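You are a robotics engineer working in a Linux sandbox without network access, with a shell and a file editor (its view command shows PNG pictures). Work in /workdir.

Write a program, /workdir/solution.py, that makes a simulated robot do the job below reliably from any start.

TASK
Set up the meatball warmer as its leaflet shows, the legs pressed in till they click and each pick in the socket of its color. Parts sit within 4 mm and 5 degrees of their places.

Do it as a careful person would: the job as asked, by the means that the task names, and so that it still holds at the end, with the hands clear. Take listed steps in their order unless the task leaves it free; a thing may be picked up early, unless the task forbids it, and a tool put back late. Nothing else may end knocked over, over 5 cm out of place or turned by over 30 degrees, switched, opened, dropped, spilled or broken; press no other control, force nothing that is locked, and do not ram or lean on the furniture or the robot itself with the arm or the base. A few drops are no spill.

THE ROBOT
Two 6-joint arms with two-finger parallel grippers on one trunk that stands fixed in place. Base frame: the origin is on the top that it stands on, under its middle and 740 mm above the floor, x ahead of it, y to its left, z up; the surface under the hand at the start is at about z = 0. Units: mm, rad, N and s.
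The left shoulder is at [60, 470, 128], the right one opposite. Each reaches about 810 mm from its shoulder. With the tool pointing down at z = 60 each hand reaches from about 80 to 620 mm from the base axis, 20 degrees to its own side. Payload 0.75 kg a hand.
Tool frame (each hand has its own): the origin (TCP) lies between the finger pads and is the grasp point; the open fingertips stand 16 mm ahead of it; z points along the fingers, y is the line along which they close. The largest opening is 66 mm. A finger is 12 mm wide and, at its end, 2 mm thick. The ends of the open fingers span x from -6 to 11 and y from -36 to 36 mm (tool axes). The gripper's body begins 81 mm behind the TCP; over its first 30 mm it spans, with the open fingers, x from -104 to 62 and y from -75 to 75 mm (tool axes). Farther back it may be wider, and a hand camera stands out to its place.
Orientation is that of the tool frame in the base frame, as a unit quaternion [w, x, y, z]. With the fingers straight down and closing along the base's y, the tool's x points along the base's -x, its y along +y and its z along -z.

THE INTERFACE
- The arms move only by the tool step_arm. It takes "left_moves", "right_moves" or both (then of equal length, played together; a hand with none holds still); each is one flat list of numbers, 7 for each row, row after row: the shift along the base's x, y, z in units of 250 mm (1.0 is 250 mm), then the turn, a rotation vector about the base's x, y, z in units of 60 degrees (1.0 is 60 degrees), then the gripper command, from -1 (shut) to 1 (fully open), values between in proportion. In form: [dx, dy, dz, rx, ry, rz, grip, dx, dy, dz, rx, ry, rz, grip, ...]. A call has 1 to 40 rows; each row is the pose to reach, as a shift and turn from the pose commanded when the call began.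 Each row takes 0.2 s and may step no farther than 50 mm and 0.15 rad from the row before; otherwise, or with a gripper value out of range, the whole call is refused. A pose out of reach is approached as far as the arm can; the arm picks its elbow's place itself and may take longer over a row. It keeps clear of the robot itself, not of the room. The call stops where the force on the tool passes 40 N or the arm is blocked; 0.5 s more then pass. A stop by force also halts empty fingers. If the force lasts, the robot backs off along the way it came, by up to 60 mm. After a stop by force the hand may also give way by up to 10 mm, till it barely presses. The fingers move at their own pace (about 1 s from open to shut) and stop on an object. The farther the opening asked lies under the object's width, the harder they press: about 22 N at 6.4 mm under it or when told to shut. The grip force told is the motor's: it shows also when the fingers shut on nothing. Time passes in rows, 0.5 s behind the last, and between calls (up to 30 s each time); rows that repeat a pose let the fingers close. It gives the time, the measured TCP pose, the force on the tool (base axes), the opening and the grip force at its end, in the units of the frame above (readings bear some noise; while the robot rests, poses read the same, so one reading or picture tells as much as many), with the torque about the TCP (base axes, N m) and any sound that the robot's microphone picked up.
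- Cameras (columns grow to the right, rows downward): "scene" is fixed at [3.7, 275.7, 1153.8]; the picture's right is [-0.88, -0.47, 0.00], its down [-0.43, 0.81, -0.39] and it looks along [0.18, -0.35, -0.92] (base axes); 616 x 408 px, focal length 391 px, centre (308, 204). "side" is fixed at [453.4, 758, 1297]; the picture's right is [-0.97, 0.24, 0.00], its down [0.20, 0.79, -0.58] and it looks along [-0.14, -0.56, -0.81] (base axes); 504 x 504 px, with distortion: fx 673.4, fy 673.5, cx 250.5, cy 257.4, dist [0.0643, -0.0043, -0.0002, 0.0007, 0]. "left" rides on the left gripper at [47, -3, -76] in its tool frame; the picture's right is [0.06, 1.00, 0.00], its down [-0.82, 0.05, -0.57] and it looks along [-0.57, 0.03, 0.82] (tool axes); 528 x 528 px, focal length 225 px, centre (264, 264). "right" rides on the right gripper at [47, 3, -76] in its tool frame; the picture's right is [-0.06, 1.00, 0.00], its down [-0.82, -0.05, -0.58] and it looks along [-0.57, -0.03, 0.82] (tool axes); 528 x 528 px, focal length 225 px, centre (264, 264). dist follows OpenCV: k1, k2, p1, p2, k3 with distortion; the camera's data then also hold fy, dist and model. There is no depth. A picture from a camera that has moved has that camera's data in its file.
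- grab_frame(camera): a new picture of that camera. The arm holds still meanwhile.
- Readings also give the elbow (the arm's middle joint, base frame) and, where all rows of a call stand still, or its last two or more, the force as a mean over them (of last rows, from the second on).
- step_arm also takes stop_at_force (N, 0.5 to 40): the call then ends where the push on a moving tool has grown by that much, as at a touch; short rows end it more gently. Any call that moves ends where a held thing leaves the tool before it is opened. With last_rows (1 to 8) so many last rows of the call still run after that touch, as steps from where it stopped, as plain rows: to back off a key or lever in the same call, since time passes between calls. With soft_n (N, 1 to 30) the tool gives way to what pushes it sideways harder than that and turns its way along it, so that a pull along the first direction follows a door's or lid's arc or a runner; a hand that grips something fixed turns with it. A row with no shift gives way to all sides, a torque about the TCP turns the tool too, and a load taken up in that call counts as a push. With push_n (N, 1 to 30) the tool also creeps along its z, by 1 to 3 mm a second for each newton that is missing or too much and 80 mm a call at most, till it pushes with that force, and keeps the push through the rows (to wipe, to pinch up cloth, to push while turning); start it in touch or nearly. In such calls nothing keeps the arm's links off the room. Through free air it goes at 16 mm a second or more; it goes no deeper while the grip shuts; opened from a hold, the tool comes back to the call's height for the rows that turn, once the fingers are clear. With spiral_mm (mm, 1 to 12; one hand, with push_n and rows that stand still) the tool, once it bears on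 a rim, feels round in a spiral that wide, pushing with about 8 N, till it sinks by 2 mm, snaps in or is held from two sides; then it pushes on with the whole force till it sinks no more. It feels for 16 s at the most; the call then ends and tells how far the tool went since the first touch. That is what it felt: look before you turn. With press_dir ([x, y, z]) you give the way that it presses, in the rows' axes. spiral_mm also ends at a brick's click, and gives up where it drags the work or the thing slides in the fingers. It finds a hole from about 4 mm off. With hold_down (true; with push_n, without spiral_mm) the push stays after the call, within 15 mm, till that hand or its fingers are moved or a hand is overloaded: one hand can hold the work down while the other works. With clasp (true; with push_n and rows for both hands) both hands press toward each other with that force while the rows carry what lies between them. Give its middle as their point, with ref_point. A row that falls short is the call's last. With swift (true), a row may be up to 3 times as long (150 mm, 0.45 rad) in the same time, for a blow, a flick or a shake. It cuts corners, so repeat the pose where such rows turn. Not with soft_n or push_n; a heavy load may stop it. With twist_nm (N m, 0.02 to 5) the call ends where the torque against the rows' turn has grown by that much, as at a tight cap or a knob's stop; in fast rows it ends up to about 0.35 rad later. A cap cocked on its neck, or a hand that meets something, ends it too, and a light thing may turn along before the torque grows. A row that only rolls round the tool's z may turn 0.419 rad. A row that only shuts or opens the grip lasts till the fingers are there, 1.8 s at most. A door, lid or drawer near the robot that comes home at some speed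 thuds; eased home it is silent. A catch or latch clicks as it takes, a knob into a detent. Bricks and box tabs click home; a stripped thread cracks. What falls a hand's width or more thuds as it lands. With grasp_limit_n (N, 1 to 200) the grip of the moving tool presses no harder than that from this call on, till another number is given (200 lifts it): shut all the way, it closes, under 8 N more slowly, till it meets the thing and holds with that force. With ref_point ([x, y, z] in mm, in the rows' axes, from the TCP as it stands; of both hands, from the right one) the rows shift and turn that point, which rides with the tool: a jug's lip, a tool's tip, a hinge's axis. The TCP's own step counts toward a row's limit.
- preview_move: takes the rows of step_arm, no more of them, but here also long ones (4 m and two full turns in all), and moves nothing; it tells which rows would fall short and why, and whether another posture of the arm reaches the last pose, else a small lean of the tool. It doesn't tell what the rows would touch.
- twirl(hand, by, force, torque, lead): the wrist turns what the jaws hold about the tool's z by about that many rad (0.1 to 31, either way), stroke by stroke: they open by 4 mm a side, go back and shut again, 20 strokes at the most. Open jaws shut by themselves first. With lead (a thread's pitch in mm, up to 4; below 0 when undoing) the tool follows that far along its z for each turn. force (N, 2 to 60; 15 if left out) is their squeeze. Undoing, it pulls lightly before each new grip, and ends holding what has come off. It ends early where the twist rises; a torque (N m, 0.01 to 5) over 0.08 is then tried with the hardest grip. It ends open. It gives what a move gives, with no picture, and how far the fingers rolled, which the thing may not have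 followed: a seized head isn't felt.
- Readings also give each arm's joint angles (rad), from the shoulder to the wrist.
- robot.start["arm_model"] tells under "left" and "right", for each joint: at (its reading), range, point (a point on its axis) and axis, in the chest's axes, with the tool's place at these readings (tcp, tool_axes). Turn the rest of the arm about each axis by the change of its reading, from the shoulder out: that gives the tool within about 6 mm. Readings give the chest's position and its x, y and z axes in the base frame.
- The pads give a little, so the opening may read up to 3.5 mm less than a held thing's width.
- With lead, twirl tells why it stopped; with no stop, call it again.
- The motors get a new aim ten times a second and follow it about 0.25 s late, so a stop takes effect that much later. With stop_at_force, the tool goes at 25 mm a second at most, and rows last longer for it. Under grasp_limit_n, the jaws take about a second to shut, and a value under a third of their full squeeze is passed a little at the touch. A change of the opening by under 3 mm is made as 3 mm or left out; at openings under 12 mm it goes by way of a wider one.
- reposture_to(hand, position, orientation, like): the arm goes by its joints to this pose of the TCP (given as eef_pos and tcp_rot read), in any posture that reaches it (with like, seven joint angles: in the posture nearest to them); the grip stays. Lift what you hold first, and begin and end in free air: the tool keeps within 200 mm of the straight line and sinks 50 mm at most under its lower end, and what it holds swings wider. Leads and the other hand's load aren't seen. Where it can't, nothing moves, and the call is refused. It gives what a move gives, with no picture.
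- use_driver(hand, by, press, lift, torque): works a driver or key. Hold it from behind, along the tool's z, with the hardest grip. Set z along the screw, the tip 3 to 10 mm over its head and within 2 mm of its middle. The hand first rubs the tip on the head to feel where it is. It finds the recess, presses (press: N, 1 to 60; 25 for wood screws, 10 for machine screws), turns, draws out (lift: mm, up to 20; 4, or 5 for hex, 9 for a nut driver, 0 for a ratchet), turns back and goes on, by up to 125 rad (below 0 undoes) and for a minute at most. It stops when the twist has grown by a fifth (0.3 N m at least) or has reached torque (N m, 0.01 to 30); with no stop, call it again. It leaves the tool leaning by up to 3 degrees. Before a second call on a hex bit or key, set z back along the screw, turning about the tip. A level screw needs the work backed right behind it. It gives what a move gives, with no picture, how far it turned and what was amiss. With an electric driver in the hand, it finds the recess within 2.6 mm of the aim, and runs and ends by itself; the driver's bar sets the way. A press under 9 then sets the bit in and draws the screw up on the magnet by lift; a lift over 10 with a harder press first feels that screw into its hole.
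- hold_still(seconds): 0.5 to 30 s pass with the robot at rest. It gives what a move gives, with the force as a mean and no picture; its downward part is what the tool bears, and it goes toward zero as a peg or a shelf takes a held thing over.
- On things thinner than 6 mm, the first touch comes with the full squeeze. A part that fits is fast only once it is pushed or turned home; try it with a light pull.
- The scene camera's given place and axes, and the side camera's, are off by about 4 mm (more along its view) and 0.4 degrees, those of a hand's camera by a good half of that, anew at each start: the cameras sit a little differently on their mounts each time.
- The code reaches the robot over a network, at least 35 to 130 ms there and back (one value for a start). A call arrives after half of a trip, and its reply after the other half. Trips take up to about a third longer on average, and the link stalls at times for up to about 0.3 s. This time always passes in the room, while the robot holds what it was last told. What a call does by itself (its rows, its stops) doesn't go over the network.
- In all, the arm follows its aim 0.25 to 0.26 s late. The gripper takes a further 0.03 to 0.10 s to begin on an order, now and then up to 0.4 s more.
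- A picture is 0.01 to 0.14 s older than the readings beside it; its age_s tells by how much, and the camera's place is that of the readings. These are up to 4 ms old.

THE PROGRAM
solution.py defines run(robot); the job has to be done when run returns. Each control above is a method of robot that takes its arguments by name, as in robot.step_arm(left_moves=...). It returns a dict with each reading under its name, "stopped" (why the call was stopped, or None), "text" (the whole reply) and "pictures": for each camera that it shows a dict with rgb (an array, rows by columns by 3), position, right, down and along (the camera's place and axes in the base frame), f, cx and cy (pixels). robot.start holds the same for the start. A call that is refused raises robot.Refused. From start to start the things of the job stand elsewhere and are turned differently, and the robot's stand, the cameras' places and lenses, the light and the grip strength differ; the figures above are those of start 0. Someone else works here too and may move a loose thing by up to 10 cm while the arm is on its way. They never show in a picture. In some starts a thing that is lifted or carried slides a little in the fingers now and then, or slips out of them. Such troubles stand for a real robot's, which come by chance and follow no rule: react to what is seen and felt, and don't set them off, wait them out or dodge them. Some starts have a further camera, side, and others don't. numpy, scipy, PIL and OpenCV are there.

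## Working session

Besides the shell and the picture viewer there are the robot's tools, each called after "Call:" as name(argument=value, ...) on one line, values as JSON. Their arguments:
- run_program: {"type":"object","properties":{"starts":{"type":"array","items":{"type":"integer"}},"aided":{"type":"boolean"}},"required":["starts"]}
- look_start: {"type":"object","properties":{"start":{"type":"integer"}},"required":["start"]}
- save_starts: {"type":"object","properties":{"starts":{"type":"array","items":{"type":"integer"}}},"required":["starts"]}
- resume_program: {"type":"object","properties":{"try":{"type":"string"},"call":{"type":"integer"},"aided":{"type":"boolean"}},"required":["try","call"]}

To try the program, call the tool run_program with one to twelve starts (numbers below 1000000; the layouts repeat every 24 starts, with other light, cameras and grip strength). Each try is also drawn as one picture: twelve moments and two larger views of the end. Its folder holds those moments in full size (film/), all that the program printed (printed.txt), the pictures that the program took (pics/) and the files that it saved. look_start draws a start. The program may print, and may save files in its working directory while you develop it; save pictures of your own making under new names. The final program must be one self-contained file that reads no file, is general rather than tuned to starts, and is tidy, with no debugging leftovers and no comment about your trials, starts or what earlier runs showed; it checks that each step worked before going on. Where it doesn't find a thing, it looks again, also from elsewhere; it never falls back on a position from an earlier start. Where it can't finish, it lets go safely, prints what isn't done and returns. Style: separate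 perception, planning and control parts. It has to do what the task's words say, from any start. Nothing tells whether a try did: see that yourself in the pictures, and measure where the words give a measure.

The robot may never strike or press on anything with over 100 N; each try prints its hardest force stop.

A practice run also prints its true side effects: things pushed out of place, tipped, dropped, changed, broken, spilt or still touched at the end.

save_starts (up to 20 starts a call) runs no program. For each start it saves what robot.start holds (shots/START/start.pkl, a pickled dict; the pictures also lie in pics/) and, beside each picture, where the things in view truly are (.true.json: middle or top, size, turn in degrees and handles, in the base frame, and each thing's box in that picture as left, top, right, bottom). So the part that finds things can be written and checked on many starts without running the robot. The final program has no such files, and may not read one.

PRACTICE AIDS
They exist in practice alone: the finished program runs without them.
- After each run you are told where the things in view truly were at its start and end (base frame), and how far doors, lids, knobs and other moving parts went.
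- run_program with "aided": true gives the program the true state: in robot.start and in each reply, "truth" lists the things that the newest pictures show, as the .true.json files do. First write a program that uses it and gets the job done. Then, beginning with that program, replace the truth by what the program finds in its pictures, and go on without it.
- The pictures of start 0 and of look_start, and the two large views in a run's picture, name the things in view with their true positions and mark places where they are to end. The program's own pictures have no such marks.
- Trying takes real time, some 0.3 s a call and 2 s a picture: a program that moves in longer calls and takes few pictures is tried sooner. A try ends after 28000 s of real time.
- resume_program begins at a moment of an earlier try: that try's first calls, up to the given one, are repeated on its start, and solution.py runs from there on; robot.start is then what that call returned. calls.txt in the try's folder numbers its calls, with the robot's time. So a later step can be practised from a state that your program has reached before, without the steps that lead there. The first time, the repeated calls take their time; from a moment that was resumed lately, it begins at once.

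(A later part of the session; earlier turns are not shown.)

Call:
run_program(starts=[100,101,102,103,104,105,106,107,108,109,110,111], aided=true)

```text
start 100: the program did not end by itself; ended at 117 s after 92 calls; force stops 0; side effects: none; picture: runs/014_start100/film.png
truly, at the start (base frame, mm): candle cup middle [191.0, -435.0, 15.0], turned 168.0 degrees; tea light middle [367.0, -389.0, 21.0], turned 11.0 degrees; candle cup middle [305.0, -389.0, 17.0], turned 89.0 degrees; tea light middle [452.0, -391.0, 21.0], turned 89.0 degrees; pot ring middle [241.0, 437.0, 13.0], turned 38.0 degrees; small pot middle [434.0, 330.0, 45.0], turned -90.0 degrees; pot lid middle [314.0, 230.0, 31.0], turned 90.0 degrees; green pick middle [271.0, -271.0, 16.0], turned -104.0 degrees; white pick middle [311.0, -272.0, 16.0], turned -104.0 degrees; red pick middle [351.0, -272.0, 16.0], turned -104.0 degrees; orange pick middle [391.0, -273.0, 16.0], turned -104.0 degrees; blue pick middle [431.0, -274.0, 16.0], turned -104.0 degrees; yellow pick middle [471.0, -274.0, 16.0], turned -104.0 degrees; leg middle [217.0, -203.0, 46.0], turned 89.0 degrees; leg middle [217.0, -258.0, 46.0], turned 89.0 degrees; leg middle [216.0, -313.0, 46.0], turned 89.0 degrees
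truly, at the end (base frame, mm): candle cup middle [191.0, -435.0, 15.0], turned 168.0 degrees; tea light middle [367.0, -389.0, 21.0], turned 11.0 degrees; candle cup middle [305.0, -389.0, 17.0], turned 89.0 degrees; tea light middle [452.0, -391.0, 21.0], turned 89.0 degrees; pot ring middle [241.0, 437.0, 13.0], turned 38.0 degrees; small pot middle [434.0, 330.0, 45.0], turned -90.0 degrees; pot lid middle [314.0, 230.0, 31.0], turned 90.0 degrees; green pick middle [271.0, -271.0, 16.0], turned -104.0 degrees; white pick middle [311.0, -272.0, 16.0], turned -104.0 degrees; red pick middle [351.0, -272.0, 16.0], turned -104.0 degrees; orange pick middle [391.0, -273.0, 16.0], turned -104.0 degrees; blue pick middle [431.0, -274.0, 16.0], turned -104.0 degrees; yellow pick middle [471.0, -274.0, 16.0], turned -104.0 degrees; leg middle [217.0, -203.0, 46.0], turned 89.0 degrees; leg middle [217.0, -258.0, 46.0], turned 89.0 degrees; leg middle [216.0, -313.0, 46.0], turned 89.0 degrees

start 101: the program ran to its end; ended at 1786 s after 961 calls; force stops 0; side effects: none; picture: runs/014_start101/film.png
truly, at the start (base frame, mm): candle cup middle [141.0, -361.0, 7.0], turned -178.0 degrees; tea light middle [384.0, -440.0, 21.0], turned 90.0 degrees; candle cup middle [301.0, -478.0, 17.0], turned -53.0 degrees; tea light middle [462.0, -462.0, 21.0], turned -60.0 degrees; pot ring middle [235.0, 363.0, 15.0], turned 12.0 degrees; small pot middle [414.0, 375.0, 45.0], turned 84.0 degrees; pot lid middle [298.0, 202.0, 31.0], turned 90.0 degrees; green pick middle [274.0, -322.0, 16.0], turned -101.0 degrees; white pick middle [314.0, -322.0, 16.0], turned -101.0 degrees; red pick middle [354.0, -322.0, 16.0], turned -101.0 degrees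; orange pick middle [394.0, -322.0, 16.0], turned -101.0 degrees; blue pick middle [434.0, -322.0, 16.0], turned -101.0 degrees; yellow pick middle [474.0, -322.0, 16.0], turned -101.0 degrees; leg middle [219.0, -255.0, 46.0], turned 90.0 degrees; leg middle [219.0, -310.0, 46.0], turned 90.0 degrees; leg middle [219.0, -365.0, 46.0], turned 90.0 degrees
truly, at the end (base frame, mm): candle cup middle [342.0, -77.0, 28.0], turned 168.0 degrees; tea light middle [342.0, -76.0, 36.0], turned 139.0 degrees; candle cup middle [342.0, -22.0, 28.0], turned 54.0 degrees; tea light middle [342.0, -22.0, 36.0], turned 4.0 degrees; pot ring middle [342.0, -49.0, 90.0], turned -90.0 degrees; small pot middle [334.0, -48.0, 122.0], turned 0.0 degrees; pot lid middle [335.0, -49.0, 170.0], turned 149.0 degrees; green pick middle [390.0, 67.0, 84.0], turned 89.0 degrees; white pick middle [387.0, -164.0, 84.0], turned -91.0 degrees; red pick middle [280.0, 64.0, 84.0], turned 93.0 degrees; orange pick middle [335.0, -167.0, 83.0], turned -90.0 degrees; blue pick middle [279.0, -167.0, 84.0], turned -90.0 degrees; yellow pick middle [332.0, 63.0, 83.0], turned 89.0 degrees; leg middle [400.0, -50.0, 58.0], turned 82.0 degrees; leg middle [301.0, 7.0, 58.0], turned 134.0 degrees; leg middle [301.0, -107.0, 58.0], turned 121.0 degrees
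The warmer is set up.

start 102: the simulator could not run this start; take another

start 103: the simulator could not run this start; take another

start 104: the simulator could not run this start; take another

start 105: the program ran to its end; ended at 412 s after 224 calls; force stops 0; side effects: none; picture: runs/014_start105/film.png
truly, at the start (base frame, mm): candle cup middle [213.0, -486.0, 15.0], turned -163.0 degrees; tea light middle [384.0, -440.0, 21.0], turned 90.0 degrees; candle cup middle [309.0, -440.0, 17.0], turned 90.0 degrees; tea light middle [456.0, -440.0, 21.0], turned 90.0 degrees; pot ring middle [252.0, 383.0, 14.0], turned -80.0 degrees; small pot middle [434.0, 280.0, 45.0], turned -90.0 degrees; pot lid middle [314.0, 180.0, 31.0], turned 90.0 degrees; green pick middle [274.0, -322.0, 16.0], turned -103.0 degrees; white pick middle [314.0, -322.0, 16.0], turned -103.0 degrees; red pick middle [354.0, -322.0, 16.0], turned -103.0 degrees; orange pick middle [394.0, -322.0, 16.0], turned -103.0 degrees; blue pick middle [434.0, -322.0, 16.0], turned -103.0 degrees; yellow pick middle [474.0, -322.0, 16.0], turned -103.0 degrees; leg middle [219.0, -255.0, 46.0], turned 90.0 degrees; leg middle [219.0, -310.0, 46.0], turned 90.0 degrees; leg middle [219.0, -365.0, 46.0], turned 90.0 degrees
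truly, at the end (base frame, mm): candle cup middle [203.0, -505.0, 7.0], turned -164.0 degrees; tea light middle [384.0, -440.0, 21.0], turned 90.0 degrees; candle cup middle [342.0, -22.0, 28.0], turned -179.0 degrees; tea light middle [456.0, -440.0, 21.0], turned 90.0 degrees; pot ring middle [252.0, 383.0, 14.0], turned -80.0 degrees; small pot middle [434.0, 280.0, 45.0], turned -90.0 degrees; pot lid middle [314.0, 180.0, 31.0], turned 90.0 degrees; green pick middle [274.0, -322.0, 16.0], turned -101.0 degrees; white pick middle [314.0, -322.0, 16.0], turned -101.0 degrees; red pick middle [354.0, -322.0, 16.0], turned -101.0 degrees; orange pick middle [394.0, -322.0, 16.0], turned -101.0 degrees; blue pick middle [434.0, -322.0, 16.0], turned -101.0 degrees; yellow pick middle [474.0, -322.0, 16.0], turned -101.0 degrees; leg middle [219.0, -255.0, 46.0], turned 90.0 degrees; leg middle [219.0, -310.0, 46.0], turned 90.0 degrees; leg middle [219.0, -365.0, 46.0], turned 90.0 degrees
Trying again, as the fingers missed the candle cup.
Trying again, as the right arm finds no way.
Trying again, as the right arm finds no way.
Trying again, as the right arm finds no way.
Trying again, as the right arm finds no way.
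Trying again, as the right arm finds no way.
Trying again, as the right arm finds no way.
Stopping, as the candle cup does not get into its place.
Not done, as not in place: pot, lid, pot ring, tea light, candle cup, tea light, leg, leg, leg, red pick, orange pick, yellow pick, green pick, blue pick, white pick.

start 106: the program ran to its end; ended at 1840 s after 992 calls; force stops 0; side effects: none; picture: runs/014_start106/film.png
truly, at the start (base frame, mm): candle cup middle [141.0, -317.0, 7.0], turned -138.0 degrees; tea light middle [384.0, -440.0, 21.0], turned 90.0 degrees; candle cup middle [309.0, -440.0, 17.0], turned 90.0 degrees; tea light middle [479.0, -439.0, 21.0], turned 21.0 degrees; pot ring middle [256.0, 369.0, 15.0], turned -159.0 degrees; small pot middle [434.0, 280.0, 45.0], turned -90.0 degrees; pot lid middle [314.0, 180.0, 31.0], turned 90.0 degrees; green pick middle [274.0, -322.0, 16.0], turned -101.0 degrees; white pick middle [314.0, -322.0, 16.0], turned -101.0 degrees; red pick middle [354.0, -322.0, 16.0], turned -101.0 degrees; orange pick middle [394.0, -322.0, 16.0], turned -101.0 degrees; blue pick middle [434.0, -322.0, 16.0], turned -101.0 degrees; yellow pick middle [474.0, -322.0, 16.0], turned -101.0 degrees; leg middle [219.0, -255.0, 46.0], turned 90.0 degrees; leg middle [219.0, -310.0, 46.0], turned 90.0 degrees; leg middle [219.0, -365.0, 46.0], turned 90.0 degrees
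truly, at the end (base frame, mm): candle cup middle [342.0, -23.0, 28.0], turned -58.0 degrees; tea light middle [344.0, -77.0, 36.0], turned 156.0 degrees; candle cup middle [343.0, -77.0, 28.0], turned 144.0 degrees; tea light middle [342.0, -24.0, 36.0], turned 73.0 degrees; pot ring middle [343.0, -50.0, 90.0], turned -90.0 degrees; small pot middle [335.0, -50.0, 122.0], turned 180.0 degrees; pot lid middle [336.0, -51.0, 170.0], turned 149.0 degrees; green pick middle [389.0, 68.0, 83.0], turned 90.0 degrees; white pick middle [388.0, -167.0, 83.0], turned -90.0 degrees; red pick middle [278.0, 68.0, 83.0], turned 90.0 degrees; orange pick middle [336.0, -166.0, 83.0], turned -92.0 degrees; blue pick middle [278.0, -166.0, 84.0], turned -92.0 degrees; yellow pick middle [337.0, 66.0, 83.0], turned 90.0 degrees; leg middle [301.0, -107.0, 58.0], turned 98.0 degrees; leg middle [301.0, 7.0, 58.0], turned 134.0 degrees; leg middle [400.0, -50.0, 58.0], turned 101.0 degrees
The warmer is set up.

start 107: the simulator could not run this start; take another

start 108: the program did not end by itself; ended at 104 s after 92 calls; force stops 0; side effects: none; picture: runs/014_start108/film.png
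truly, at the start (base frame, mm): candle cup middle [157.0, -243.0, 12.0], turned -107.0 degrees; tea light middle [377.0, -437.0, 21.0], turned 90.0 degrees; candle cup middle [303.0, -480.0, 16.0], turned -168.0 degrees; tea light middle [468.0, -474.0, 21.0], turned -109.0 degrees; pot ring middle [264.0, 362.0, 15.0], turned -176.0 degrees; small pot middle [429.0, 290.0, 45.0], turned -93.0 degrees; pot lid middle [304.0, 196.0, 31.0], turned 87.0 degrees; green pick middle [268.0, -319.0, 16.0], turned -104.0 degrees; white pick middle [308.0, -319.0, 16.0], turned -104.0 degrees; red pick middle [348.0, -319.0, 16.0], turned -104.0 degrees; orange pick middle [388.0, -320.0, 16.0], turned -104.0 degrees; blue pick middle [428.0, -320.0, 16.0], turned -104.0 degrees; yellow pick middle [468.0, -320.0, 16.0], turned -104.0 degrees; leg middle [213.0, -251.0, 46.0], turned 90.0 degrees; leg middle [213.0, -306.0, 46.0], turned 90.0 degrees; leg middle [212.0, -361.0, 46.0], turned 90.0 degrees
truly, at the end (base frame, mm): candle cup middle [157.0, -243.0, 12.0], turned -107.0 degrees; tea light middle [377.0, -437.0, 21.0], turned 90.0 degrees; candle cup middle [303.0, -480.0, 16.0], turned -168.0 degrees; tea light middle [468.0, -474.0, 21.0], turned -109.0 degrees; pot ring middle [264.0, 362.0, 15.0], turned -176.0 degrees; small pot middle [429.0, 290.0, 45.0], turned -93.0 degrees; pot lid middle [304.0, 196.0, 31.0], turned 87.0 degrees; green pick middle [268.0, -319.0, 16.0], turned -104.0 degrees; white pick middle [308.0, -319.0, 16.0], turned -104.0 degrees; red pick middle [348.0, -319.0, 16.0], turned -104.0 degrees; orange pick middle [388.0, -320.0, 16.0], turned -104.0 degrees; blue pick middle [428.0, -320.0, 16.0], turned -104.0 degrees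; yellow pick middle [468.0, -320.0, 16.0], turned -104.0 degrees; leg middle [213.0, -251.0, 46.0], turned 90.0 degrees; leg middle [213.0, -306.0, 46.0], turned 90.0 degrees; leg middle [212.0, -361.0, 46.0], turned 90.0 degrees

start 109: the simulator could not run this start; take another

start 110: the simulator could not run this start; take another

start 111: the program ran to its end; ended at 1823 s after 1005 calls; force stops 0; side effects: none; picture: runs/014_start111/film.png
truly, at the start (base frame, mm): candle cup middle [135.0, -274.0, 7.0], turned 41.0 degrees; tea light middle [402.0, -486.0, 18.0], turned 85.0 degrees; candle cup middle [327.0, -454.0, 17.0], turned -63.0 degrees; tea light middle [473.0, -463.0, 21.0], turned 20.0 degrees; pot ring middle [180.0, 339.0, 13.0], turned 1.0 degrees; small pot middle [419.0, 272.0, 45.0], turned -89.0 degrees; pot lid middle [300.0, 171.0, 31.0], turned 91.0 degrees; green pick middle [274.0, -322.0, 16.0], turned -100.0 degrees; white pick middle [314.0, -322.0, 16.0], turned -100.0 degrees; red pick middle [354.0, -322.0, 16.0], turned -100.0 degrees; orange pick middle [394.0, -322.0, 16.0], turned -100.0 degrees; blue pick middle [434.0, -322.0, 16.0], turned -100.0 degrees; yellow pick middle [474.0, -322.0, 16.0], turned -100.0 degrees; leg middle [219.0, -255.0, 46.0], turned 90.0 degrees; leg middle [219.0, -310.0, 46.0], turned 90.0 degrees; leg middle [219.0, -365.0, 46.0], turned 90.0 degrees
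truly, at the end (base frame, mm): candle cup middle [341.0, -22.0, 28.0], turned 15.0 degrees; tea light middle [340.0, -76.0, 36.0], turned -164.0 degrees; candle cup middle [341.0, -76.0, 28.0], turned -7.0 degrees; tea light middle [341.0, -22.0, 36.0], turned 108.0 degrees; pot ring middle [330.0, -57.0, 90.0], turned 150.0 degrees; small pot middle [334.0, -52.0, 122.0], turned 179.0 degrees; pot lid middle [333.0, -53.0, 170.0], turned 163.0 degrees; green pick middle [389.0, 68.0, 83.0], turned 91.0 degrees; white pick middle [389.0, -167.0, 83.0], turned -90.0 degrees; red pick middle [278.0, 63.0, 83.0], turned 91.0 degrees; orange pick middle [332.0, -167.0, 83.0], turned -90.0 degrees; blue pick middle [278.0, -167.0, 83.0], turned -90.0 degrees; yellow pick middle [336.0, 66.0, 84.0], turned 89.0 degrees; leg middle [301.0, -107.0, 58.0], turned 96.0 degrees; leg middle [400.0, -50.0, 58.0], turned 83.0 degrees; leg middle [301.0, 7.0, 58.0], turned 177.0 degrees
The warmer is set up.
```

```bash
cd /workdir; ls -la runs/014_start100 runs/014_start108 | head -30; ls runs | grep 014; cat runs/014_start100/printed.txt | tail -5; tail -3 runs/014_start100/calls.txt | cut -c1-200; free -m; cat /sys/fs/cgroup/memory.max /sys/fs/cgroup/memory.events /sys/fs/cgroup/memory.peak 2>/dev/null; dmesg 2>/dev/null | tail -5; df -h /workdir | tail -1; ps aux --sort=-rss | head -4 | cut -c1-160; tail -qn1 runs/014_start*/trace.txt
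```

```text
runs/014_start100:
total 1404
drwxr-xr-x  4 agent agent    4096 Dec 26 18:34 .
drwxr-xr-x 55 agent agent    4096 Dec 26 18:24 ..
-rw-r--r--  1 agent agent    1931 Jan  1  1970 calls.txt
drwxr-xr-x  2 agent agent    4096 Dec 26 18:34 film
-rw-r--r--  1 agent agent 1313800 Jan  1  1970 film.png
drwxr-xr-x  2 agent agent    4096 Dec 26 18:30 pics
-rw-r--r--  1 agent agent       0 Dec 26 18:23 printed.txt
-rw-r--r--  1 agent agent  100600 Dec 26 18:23 solution.py

runs/014_start108:
total 1372
drwxr-xr-x  4 agent agent    4096 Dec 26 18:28 .
drwxr-xr-x 55 agent agent    4096 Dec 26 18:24 ..
-rw-r--r--  1 agent agent    1925 Jan  1  1970 calls.txt
drwxr-xr-x  2 agent agent    4096 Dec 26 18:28 film
-rw-r--r--  1 agent agent 1279149 Jan  1  1970 film.png
drwxr-xr-x  2 agent agent    4096 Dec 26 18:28 pics
-rw-r--r--  1 agent agent       0 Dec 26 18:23 printed.txt
-rw-r--r--  1 agent agent  100600 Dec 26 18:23 solution.py
014_start100
014_start101
014_start102
014_start103
014_start104
014_start105
014_start106
014_start107
014_start108
014_start109
014_start110
014_start111
90 114.9 s preview_move
91 116.9 s step_arm
92 117.1 s grab_frame
               total        used        free      shared  buff/cache   available
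Mem:            3984         358        3409          13         447        3626
Swap:              0           0           0
/dev/vda        252G  6.1G   76G   8% /
USER       PID %CPU %MEM    VSZ   RSS TTY      STAT START   TIME COMMAND
root         1  0.5  0.3  66568 14036 ?        S<Ll 12:04   2:33 /process_api --firecracker-init --addr 0.0.0.0:2024 --max-ws-buffer-size 32768 --block-local-co
agent     4031  0.0  0.1   7112  4232 ?        R    19:33   0:00 ps aux --sort=-rss
 961 1786.1 end; real 3988.92 cpu 380.35
 224  411.7 end; real 1429.70 cpu 243.04
 992 1839.6 end; real 4008.32 cpu 375.01
1005 1823.4 end; real 4017.49 cpu 372.11
```

```bash
cd /workdir; ls; wc -l src/*; free -m
```

```text
ba.py
ba2.py
ba3.py
build.py
cache8.py
col.py
det.py
det2.py
dev.py
dims.py
ed.py
edge.py
exp1.py
fake.py
fakeall.sh
fing.py
hooks.py
kfit.py
kfit2.py
kin.py
lib0.py
pics
plot.py
replay.py
runs
shots
solution.py
src
src_012
src_013
st.py
start0
t1.py
t2.py
t3.py
t4.py
t5.py
t6.py
t7.py
tmp
tools.py
vis.py
wrap.py
  181 src/a_geometry.py
  213 src/b_shapes.py
  312 src/c_vision.py
  336 src/d_scene.py
  340 src/e_planning.py
  131 src/f_control.py
  394 src/g_job.py
 1907 total
               total        used        free      shared  buff/cache   available
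Mem:            3984         358        3407          13         448        3626
Swap:              0           0           0
```

```bash
cd /workdir; cat src/a_geometry.py src/b_shapes.py
```

```text
"""Sets up the meatball warmer: cups, tea lights, legs, ring, pot, lid and picks, in that order.

Both arms are first calibrated against the warmer's board. Every part is then found by fitting a
model of its edges to the hand cameras' pictures, taken with a planned grasp, measured again in
the fingers, set into its place and checked there.

Lengths are in mm. A pose is a 4 x 4 matrix; a twist is a shift followed by a rotation vector.
"""
from collections import Counter
from contextlib import suppress
from dataclasses import dataclass, field, replace
from functools import cached_property, partial
from itertools import islice, product

import cv2
import numpy as np
from scipy.optimize import least_squares, linear_sum_assignment
from scipy.spatial.transform import Rotation

# --------------------------------------------------------------------------------------------
# Geometry and kinematics
# --------------------------------------------------------------------------------------------

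DEG = np.pi / 180
UP = np.array([0.0, 0.0, 1.0])
DOWN = np.diag([-1.0, 1.0, -1.0])


def rot_x(angle):
    c, s = np.cos(angle), np.sin(angle)
    return np.array([[1.0, 0, 0], [0, c, -s], [0, s, c]])


def rot_y(angle):
    c, s = np.cos(angle), np.sin(angle)
    return np.array([[c, 0, s], [0, 1.0, 0], [-s, 0, c]])


def rot_z(angle):
    c, s = np.cos(angle), np.sin(angle)
    return np.array([[c, -s, 0], [s, c, 0], [0, 0, 1.0]])


def rotation(vector):
    return cv2.Rodrigues(np.array(vector, float))[0]


def rotation_vector(matrix):
    return Rotation.from_matrix(matrix).as_rotvec()


def pose(position=(0, 0, 0), axes=np.eye(3)):
    result = np.eye(4)
    result[:3, :3], result[:3, 3] = axes, position
    return result


def inverse(frame):
    return pose(-frame[:3, 3] @ frame[:3, :3], frame[:3, :3].T)


def apply(frame, points):
    return np.asarray(points, float) @ frame[:3, :3].T + frame[:3, 3]


def from_twist(twist):
    return pose(twist[:3], rotation(twist[3:]))


def to_twist(frame):
    return np.r_[frame[:3, 3], rotation_vector(frame[:3, :3])]


def shifted(frame, shift):
    return pose(frame[:3, 3] + shift, frame[:3, :3])


def raised(frame, height):
    return shifted(frame, UP * height)


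def turned(frame, angle):
    """The frame turned about its own z."""
    return frame @ pose(axes=rot_z(angle))


def unit(vector):
    return vector / (np.linalg.norm(vector, axis=-1, keepdims=True) + 1e-12)


def wrap(angle, period=2 * np.pi):
    return (angle + period / 2) % period - period / 2


def heading(vector):
    return np.arctan2(vector[1], vector[0])


def tilt_of(frame):
    return np.arccos(np.clip(frame[2, 2], -1, 1))


def swing(start, end):
    """The smallest rotation that takes one direction into another."""
    axis = np.cross(start, end)
    return rotation(unit(axis) * np.arctan2(np.linalg.norm(axis), start @ end))


def levelled(frame):
    return pose(frame[:3, 3], swing(frame[:3, 2], UP) @ frame[:3, :3])


def flat_distance(a, b):
    return np.linalg.norm(a[:2, 3] - b[:2, 3])


def tool_axes(yaw, lean=0.0):
    """Fingers down, then leaning away from the hand camera, towards the heading yaw."""
    return rot_z(yaw) @ rot_y(-lean) @ DOWN


SHOULDERS = {"left": np.array([60.0, 470, 128]), "right": np.array([60.0, -470, 128])}
UPPER_ARM = np.array([60.0, 0, 300])
FOREARM, HAND = 300.0, 199.8
MAX_OPENING = 66.0
# Narrower than the true ranges: clear of the stops, the stretched elbow and the straight wrist.
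JOINT_LOW = np.array([-1.6, -1.7, 0.45, -2.9, 0.25, -2.95])
JOINT_HIGH = np.array([1.6, 1.15, 3.0, 2.9, 2.1, 2.95])
WAIST_INWARD = 1.315


def forward(side, joints):
    """The tool's pose at these six joint angles."""
    upper = rot_z(joints[0]) @ rot_y(joints[1])
    fore = upper @ rot_y(joints[2])
    axes = fore @ rot_z(joints[3]) @ rot_y(joints[4]) @ rot_z(joints[5])
    return pose(SHOULDERS[side] + upper @ UPPER_ARM + FOREARM * fore[:, 2] + HAND * axes[:, 2], axes)


def solve_joints(side, tool):
    """Joint angles for a tool pose, elbow up; the arm is stretched where the pose is too far."""
    wrist = tool[:3, 3] - HAND * tool[:3, 2] - SHOULDERS[side]
    upper, kink = np.linalg.norm(UPPER_ARM), np.arctan2(UPPER_ARM[0], UPPER_ARM[2])
    bend = np.arccos(np.clip((wrist @ wrist - upper**2 - FOREARM**2) / (2 * upper * FOREARM), -1, 1))
    waist = heading(wrist)
    shoulder = (np.arctan2(np.hypot(wrist[0], wrist[1]), wrist[2]) - kink
                - np.arctan2(FOREARM * np.sin(bend), upper + FOREARM * np.cos(bend)))
    rest = (rot_z(waist) @ rot_y(shoulder + bend + kink)).T @ tool[:3, :3]
    return np.array([waist, shoulder, bend + kink, heading(rest[:, 2]),
                     np.arccos(np.clip(rest[2, 2], -1, 1)), np.arctan2(rest[2, 1], -rest[2, 0])])


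def joint_room(joints):
    """How far the joints are from the nearest of their limits; below zero, beyond one."""
    return min((joints - JOINT_LOW).min(), (JOINT_HIGH - joints).min())


def forearm_frame(side, joints):
    """A frame at the elbow whose z runs along the forearm."""
    upper = rot_z(joints[0]) @ rot_y(joints[1])
    return pose(SHOULDERS[side] + upper @ UPPER_ARM, upper @ rot_y(joints[2]))


def straight(start, end):
    """A stroke: a pose for each share of the way, from 0 to 1."""
    turn = rotation_vector(end[:3, :3] @ start[:3, :3].T)
    return lambda share: pose(start[:3, 3] + share * (end[:3, 3] - start[:3, 3]),
                              rotation(share * turn) @ start[:3, :3])


def steps_between(a, b, shift, turn):
    """How many steps of this size it takes from one pose to another."""
    angle = np.arccos(np.clip((np.sum(a[:3, :3] * b[:3, :3]) - 1) / 2, -1, 1))
    return max(np.linalg.norm(a[:3, 3] - b[:3, 3]) / shift, angle / turn)


def waypoints(stroke, shift, turn):
    """Poses along a stroke that begin and end gently and lie no farther apart than given."""
    rough = [stroke(share) for share in np.linspace(0, 1, 7)]
    count = int(np.ceil(9 * max(steps_between(a, b, shift, turn) for a, b in zip(rough, rough[1:])) - 1e-3))
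    return [stroke(share**2 * (3 - 2 * share)) for share in np.linspace(0, 1, count + 1)[1:]]


# --------------------------------------------------------------------------------------------
# Perception: models of the parts
# --------------------------------------------------------------------------------------------

def edge_circle(x, y, z, radius, contrast=0):
    """Edge samples (point, tangent, contrast); contrast is 1 if brighter inside, -1 if darker."""
    count = int(np.clip(radius * 2.2, 8, 64))
    angle = (np.arange(count) + 0.5) * 2 * np.pi / count
    c, s, zero = np.cos(angle), np.sin(angle), np.zeros(count)
    return np.c_[x + radius * c, y + radius * s, zero + z, -s, c, zero, zero + contrast]


def edge_line(start, end, count=None):
    start, end = np.array(start, float), np.array(end, float)
    count = count or int(np.clip(np.linalg.norm(end - start) / 3.5, 2, 20))
    along = (np.arange(count)[:, None] + 0.5) / count
    return np.c_[start + along * (end - start), np.tile(unit(end - start), (count, 1)), np.zeros(count)]


def disc_points(z, radii, count=12):
    angle = np.arange(count) * 2 * np.pi / count
    return np.vstack([np.c_[r * np.cos(angle + k), r * np.sin(angle + k), np.full(count, z)]
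                      for k, r in enumerate(radii)])


def spread_round(radius, count):
    return [radius * rot_z(2 * np.pi * k / count)[:2, 0] for k in range(count)]


@dataclass(eq=False)
class Shape:
    """A rigid thing as the cameras see it, in its own frame."""
    lines: list = field(default_factory=list)   # edge samples that don't depend on the viewpoint
    tubes: list = field(default_factory=list)   # upright: x, y, inner and outer radius, bottom, top
    boxes: list = field(default_factory=list)   # lowest and highest corner
    cones: list = field(default_factory=list)   # on the z axis: bottom, top and the radii there

    def edges(self, eye):
        """The edge samples that can be seen from a point."""
        samples = list(self.lines)
        for x, y, _, radius, bottom, top in self.tubes:
            if top - bottom >= 8:
                count = int(min(20, (top - bottom - 2) / 3.5 + 0.5, 7 * radius))
                samples += self._flanks([x, y], (bottom + 1, top - 1), (radius, radius), eye, count)
        for bottom, top, *radii in self.cones:
            samples += self._flanks([0, 0], (bottom, top), radii, eye, 6)
        for low, high in self.boxes:
            samples += self._box_edges(np.array(low, float), np.array(high, float), eye)
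        samples = np.vstack(samples)
        return samples[~self.hides(samples[:, :3], eye)]

    def hides(self, points, eye, slack=0.35):
        """Which points the thing covers, seen from the eye."""
        hidden = np.zeros(len(points), bool)
        rays = eye - points + 1e-9
        for x, y, inner, outer, bottom, top in self.tubes:
            ends = (np.array([[bottom + slack], [top - slack]]) - points[:, 2]) / rays[:, 2]
            enter, leave = np.sort(np.clip(ends, 0, 1), axis=0)
            offset, flat = points[:, :2] - [x, y], rays[:, :2]
            nearest = np.clip(-(offset * flat).sum(1) / (flat * flat).sum(1), enter, leave)
            near, first, last = (np.linalg.norm(offset + t[:, None] * flat, axis=1)
                                 for t in (nearest, enter, leave))
            through_wall = np.maximum(first, last) > inner + slack if inner else True
            hidden |= (leave > enter) & (near < outer - slack) & through_wall
        for low, high in self.boxes:
            a, b = (np.add(low, slack) - points) / rays, (np.subtract(high, slack) - points) / rays
            hidden |= np.maximum(np.minimum(a, b).max(1), 0) < np.minimum(np.maximum(a, b).min(1), 1)
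        return hidden

    def distance(self, points):
        """How far each point is from the thing; below zero inside it."""
        gaps = []
        for x, y, inner, outer, bottom, top in self.tubes:
            radius = np.hypot(points[:, 0] - x, points[:, 1] - y)
            gaps.append([np.maximum(radius - outer, inner - radius if inner else -outer),
                         np.maximum(bottom - points[:, 2], points[:, 2] - top), np.full(len(points), -1e3)])
        for low, high in self.boxes:
            gaps.append(np.maximum(low - points, points - high).T)
        gaps = np.array(gaps)
        return (np.sqrt((np.maximum(gaps, 0)**2).sum(1)) + np.minimum(gaps.max(1), 0)).min(0)

    @cached_property
    def skin(self):
        """Points spread over the thing's outside."""
        points = [edge_circle(x, y, z, outer)[::2, :3] for x, y, _, outer, bottom, top in self.tubes
                  for z in np.linspace(bottom, top, 2 + int((top - bottom) / 25))]
        for low, high in self.boxes:
            points.append(list(product(*(np.linspace(a, b, 3) for a, b in zip(low, high)))))
        return np.vstack(points)

    @cached_property
    def centre(self):
        return (self.skin.min(0) + self.skin.max(0)) / 2

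    @cached_property
    def radius(self):
        return np.linalg.norm(self.skin - self.centre, axis=1).max()

    @staticmethod
    def _flanks(axis, heights, radii, eye, count):
        offset = eye[:2] - axis
        distance = np.linalg.norm(offset)
        if distance < 1.3 * radii[1]:
            return []
        angles = heading(offset) + np.arccos(radii[1] / distance) * np.array([-1, 1])
        return [edge_line(*np.c_[axis + np.outer(radii, rot_z(angle)[:2, 0]), heights], count)
                for angle in angles]

    @staticmethod
    def _box_edges(low, high, eye):
        lines = []
        facing, corner = np.array([eye < low, eye > high]), np.array([low, high])
        for along, a, b in ((0, 1, 2), (1, 2, 0), (2, 0, 1)):
            for i, j in ((0, 0), (0, 1), (1, 0), (1, 1)):
                if facing[i, a] != facing[j, b]:
                    ends = corner.copy()
                    ends[:, a], ends[:, b] = corner[i, a], corner[j, b]
                    lines.append(edge_line(*ends, max(5, int((high - low)[along] / 4))))
        return lines


def finger_shape(opening):
    """The outlines of both fingertips, in the tool's frame."""
    lines = []
    for side in (-1, 1):
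        tip, toe, heel, back = (np.array([[8.6, 1.5, 16.05], [-1.4, 0, 16.2], [-26.3, 6.9, -52.3],
                                          [15.5, 17.7, -19.7]]) + [0, opening / 2, 0]) * [1, side, 1]
        end = np.array([tip[0], toe[1], tip[2]])
        lines += [edge_line(toe + 0.05 * (heel - toe), toe + 0.8 * (heel - toe)),
                  edge_line(tip + 0.08 * (back - tip), back, 20),
                  edge_line(end + 0.15 * (toe - end), toe + 0.15 * (end - toe), 6)]
    return Shape(lines)


def hand_shape(opening):
    """Boxes round the fingers, the gripper's body, its camera and the wrist."""
    boxes = [((-25, -75, -105), (30, 75, -75)), ((30, -25, -100), (62, 25, -66)),
             ((-108, -25, -140), (-25, 25, -95)), ((-32, -32, -230), (32, 32, -105))]
    for front, back in ((0, 7), (7, 18), (18, 36), (36, 62), (62, 91)):
        low, high = max(-1.4 - 0.37 * back, -30), min(8.6 + 0.2 * back, 26)
        inside, outside = opening / 2, opening / 2 + min(1.5 + 0.45 * back, 24)
        boxes += [((low, inside, 16.2 - back), (high, outside, 16.2 - front)),
                  ((low, -outside, 16.2 - back), (high, -inside, 16.2 - front))]
    return Shape(boxes=boxes)


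def hand_spheres(opening):
    """Spheres (x, y, z, radius) that fill the hand, its bulky end with room to spare."""
    spheres = [[x, y, -92, 24] for x in (-10, 15) for y in (-58, -25, 25, 58)]
    spheres += [[50, -10, -80, 24], [50, 10, -80, 24], [-84, 0, -122, 34], [-45, 0, -122, 34]]
    spheres += [[0, 0, z, 40] for z in (-140, -180, -215)]
    for back in (1, 3.5, 7, 11, 16, 23, 32, 43, 56, 72):
        radius = min(0.75 + 0.24 * back, 12)
        across = np.linspace(-1.6 - 0.37 * back + radius, 8.8 + 0.2 * back - radius, 3)
        spheres += [[x, side * (opening / 2 + radius), 16.2 - back, radius] for x in across for side in (-1, 1)]
    return np.array(spheres)


# The board's frame: on the table under its middle, x away from the lettering.
BOARD_HALF, BOARD_TOP = np.array([89.8, 134.8]), 20.0
CUP_SEATS = [np.array([8.0, y]) for y in (27, -27)]
LEG_SEATS, LEG_SOCKET_TOP = spread_round(66, 3), 34.4
PICK_SEATS, PICK_SOCKET_TOP = [np.array([x, y]) for y in (-115.0, 115.0) for x in (55, 0, -55)], 48.5


def board_shape():
    corners = [[*(BOARD_HALF * sign), BOARD_TOP] for sign in ((1, 1), (-1, 1), (-1, -1), (1, -1))]
    shape = Shape([edge_line(corners[k - 1], corners[k]) for k in range(4)])
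    for seat in CUP_SEATS:
        shape.lines += [edge_circle(*seat, 24.3, 26.45, 1)[::2], edge_circle(*seat, 24.3, 24.4, -1)[::2]]
    for seat in LEG_SEATS:
        shape.lines += [edge_circle(*seat, LEG_SOCKET_TOP, 9.3, 1), edge_circle(*seat, 33.5, 4.7, -1)]
        shape.tubes.append((*seat, 4.7, 9.3, 27, LEG_SOCKET_TOP))
    for seat in PICK_SEATS:
        shape.lines += [edge_circle(*seat, PICK_SOCKET_TOP, 8.4), edge_circle(*seat, 46.4, 2.3, -1)]
        shape.tubes.append((*seat, 5.5, 8.4, BOARD_TOP, PICK_SOCKET_TOP))
    return shape


BOARD = board_shape()

TRAY_HALF, TRAY_TOP = np.array([164.0, 128.8]), 10.0
TRAY = Shape([edge_line([*(TRAY_HALF * a), TRAY_TOP], [*(TRAY_HALF * b), TRAY_TOP], 40)
              for a, b in (((1, 1), (-1, 1)), ((-1, 1), (-1, -1)), ((-1, -1), (1, -1)))])

CUP = Shape([edge_circle(0, 0, z, radius) for z, radius in ((13.65, 22.83), (12.1, 20.1), (4.4, 19.8), (0.3, 22.8))],
            [(0, 0, 19.9, 22.8, 6, 13.5), (0, 0, 19.9, 22.8, 0, 7), (0, 0, 0, 22.8, 0, 4.2)])
TEA_LIGHT = Shape([edge_circle(0, 0, 20.6, 18.9), edge_circle(0, 0, 0, 18.9)], [(0, 0, 0, 18.9, 0, 20.6)])
LEG = Shape([edge_circle(0, 0, z, radius) for z, radius in ((70.6, 2), (69.1, 3.3), (62.4, 7.3), (12.3, 7.3))],
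            [(0, 0, 0, 3.35, 61, 69.1), (0, 0, 0, 7.3, 12.3, 62.4), (0, 0, 0, 4.4, 0, 13)])
LID = Shape([edge_circle(0, 0, z, radius) for z, radius in ((9.1, 58.85), (42.4, 12), (30.3, 13.8))],
            [(0, 0, 0, 13.8, 30, 40.5), (0, 0, 0, 58.5, 7, 9), (0, 0, 0, 53, 0, 7), (0, 0, 0, 42, 9, 15),
             (0, 0, 0, 24, 15, 21)])
POT = Shape([edge_circle(0, 0, 69.2, 57.5, 1), edge_circle(0, 0, 69.2, 55, -1), edge_circle(0, 0, 9.7, 56.9)],
            [(0, 0, 55, 57.8, 10, 69), (0, 0, 0, 56.8, 9.7, 12), (0, 0, 0, 41, 0, 7)],
            [((57, -15.6, 51), (77.8, 15.6, 60)), ((-77.8, -15.6, 51), (-57, 15.6, 60))])
PICK = Shape([edge_circle(0, 0, -0.2, 0.55)], [(0, 0, 0, 1.45, 6, 76), (0, 0, 0, 0.5, 0, 6)],
             [((-5.66, -5.66, 75.1), (5.66, 5.66, 124.3))], [(-0.3, 6, 0.55, 1.5)])


def ring_shape():
    shape = Shape([edge_circle(0, 0, z, radius) for z, radius in ((9, 60.25), (9, 43.8), (1.9, 42.4), (0, 60.25))],
                  [(0, 0, 42.4, 60.2, 0, 7.5)])
    for lug in LEG_SEATS:
        rim = edge_circle(*lug, 8.8, 10.3)
        shape.lines += [rim[np.linalg.norm(rim[:, :2], axis=1) > 61], edge_circle(*lug, 8.8, 5.7)]
        shape.tubes.append((*lug, 4.2, 10.3, 0, 7.5))
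    return shape


RING = ring_shape()
```

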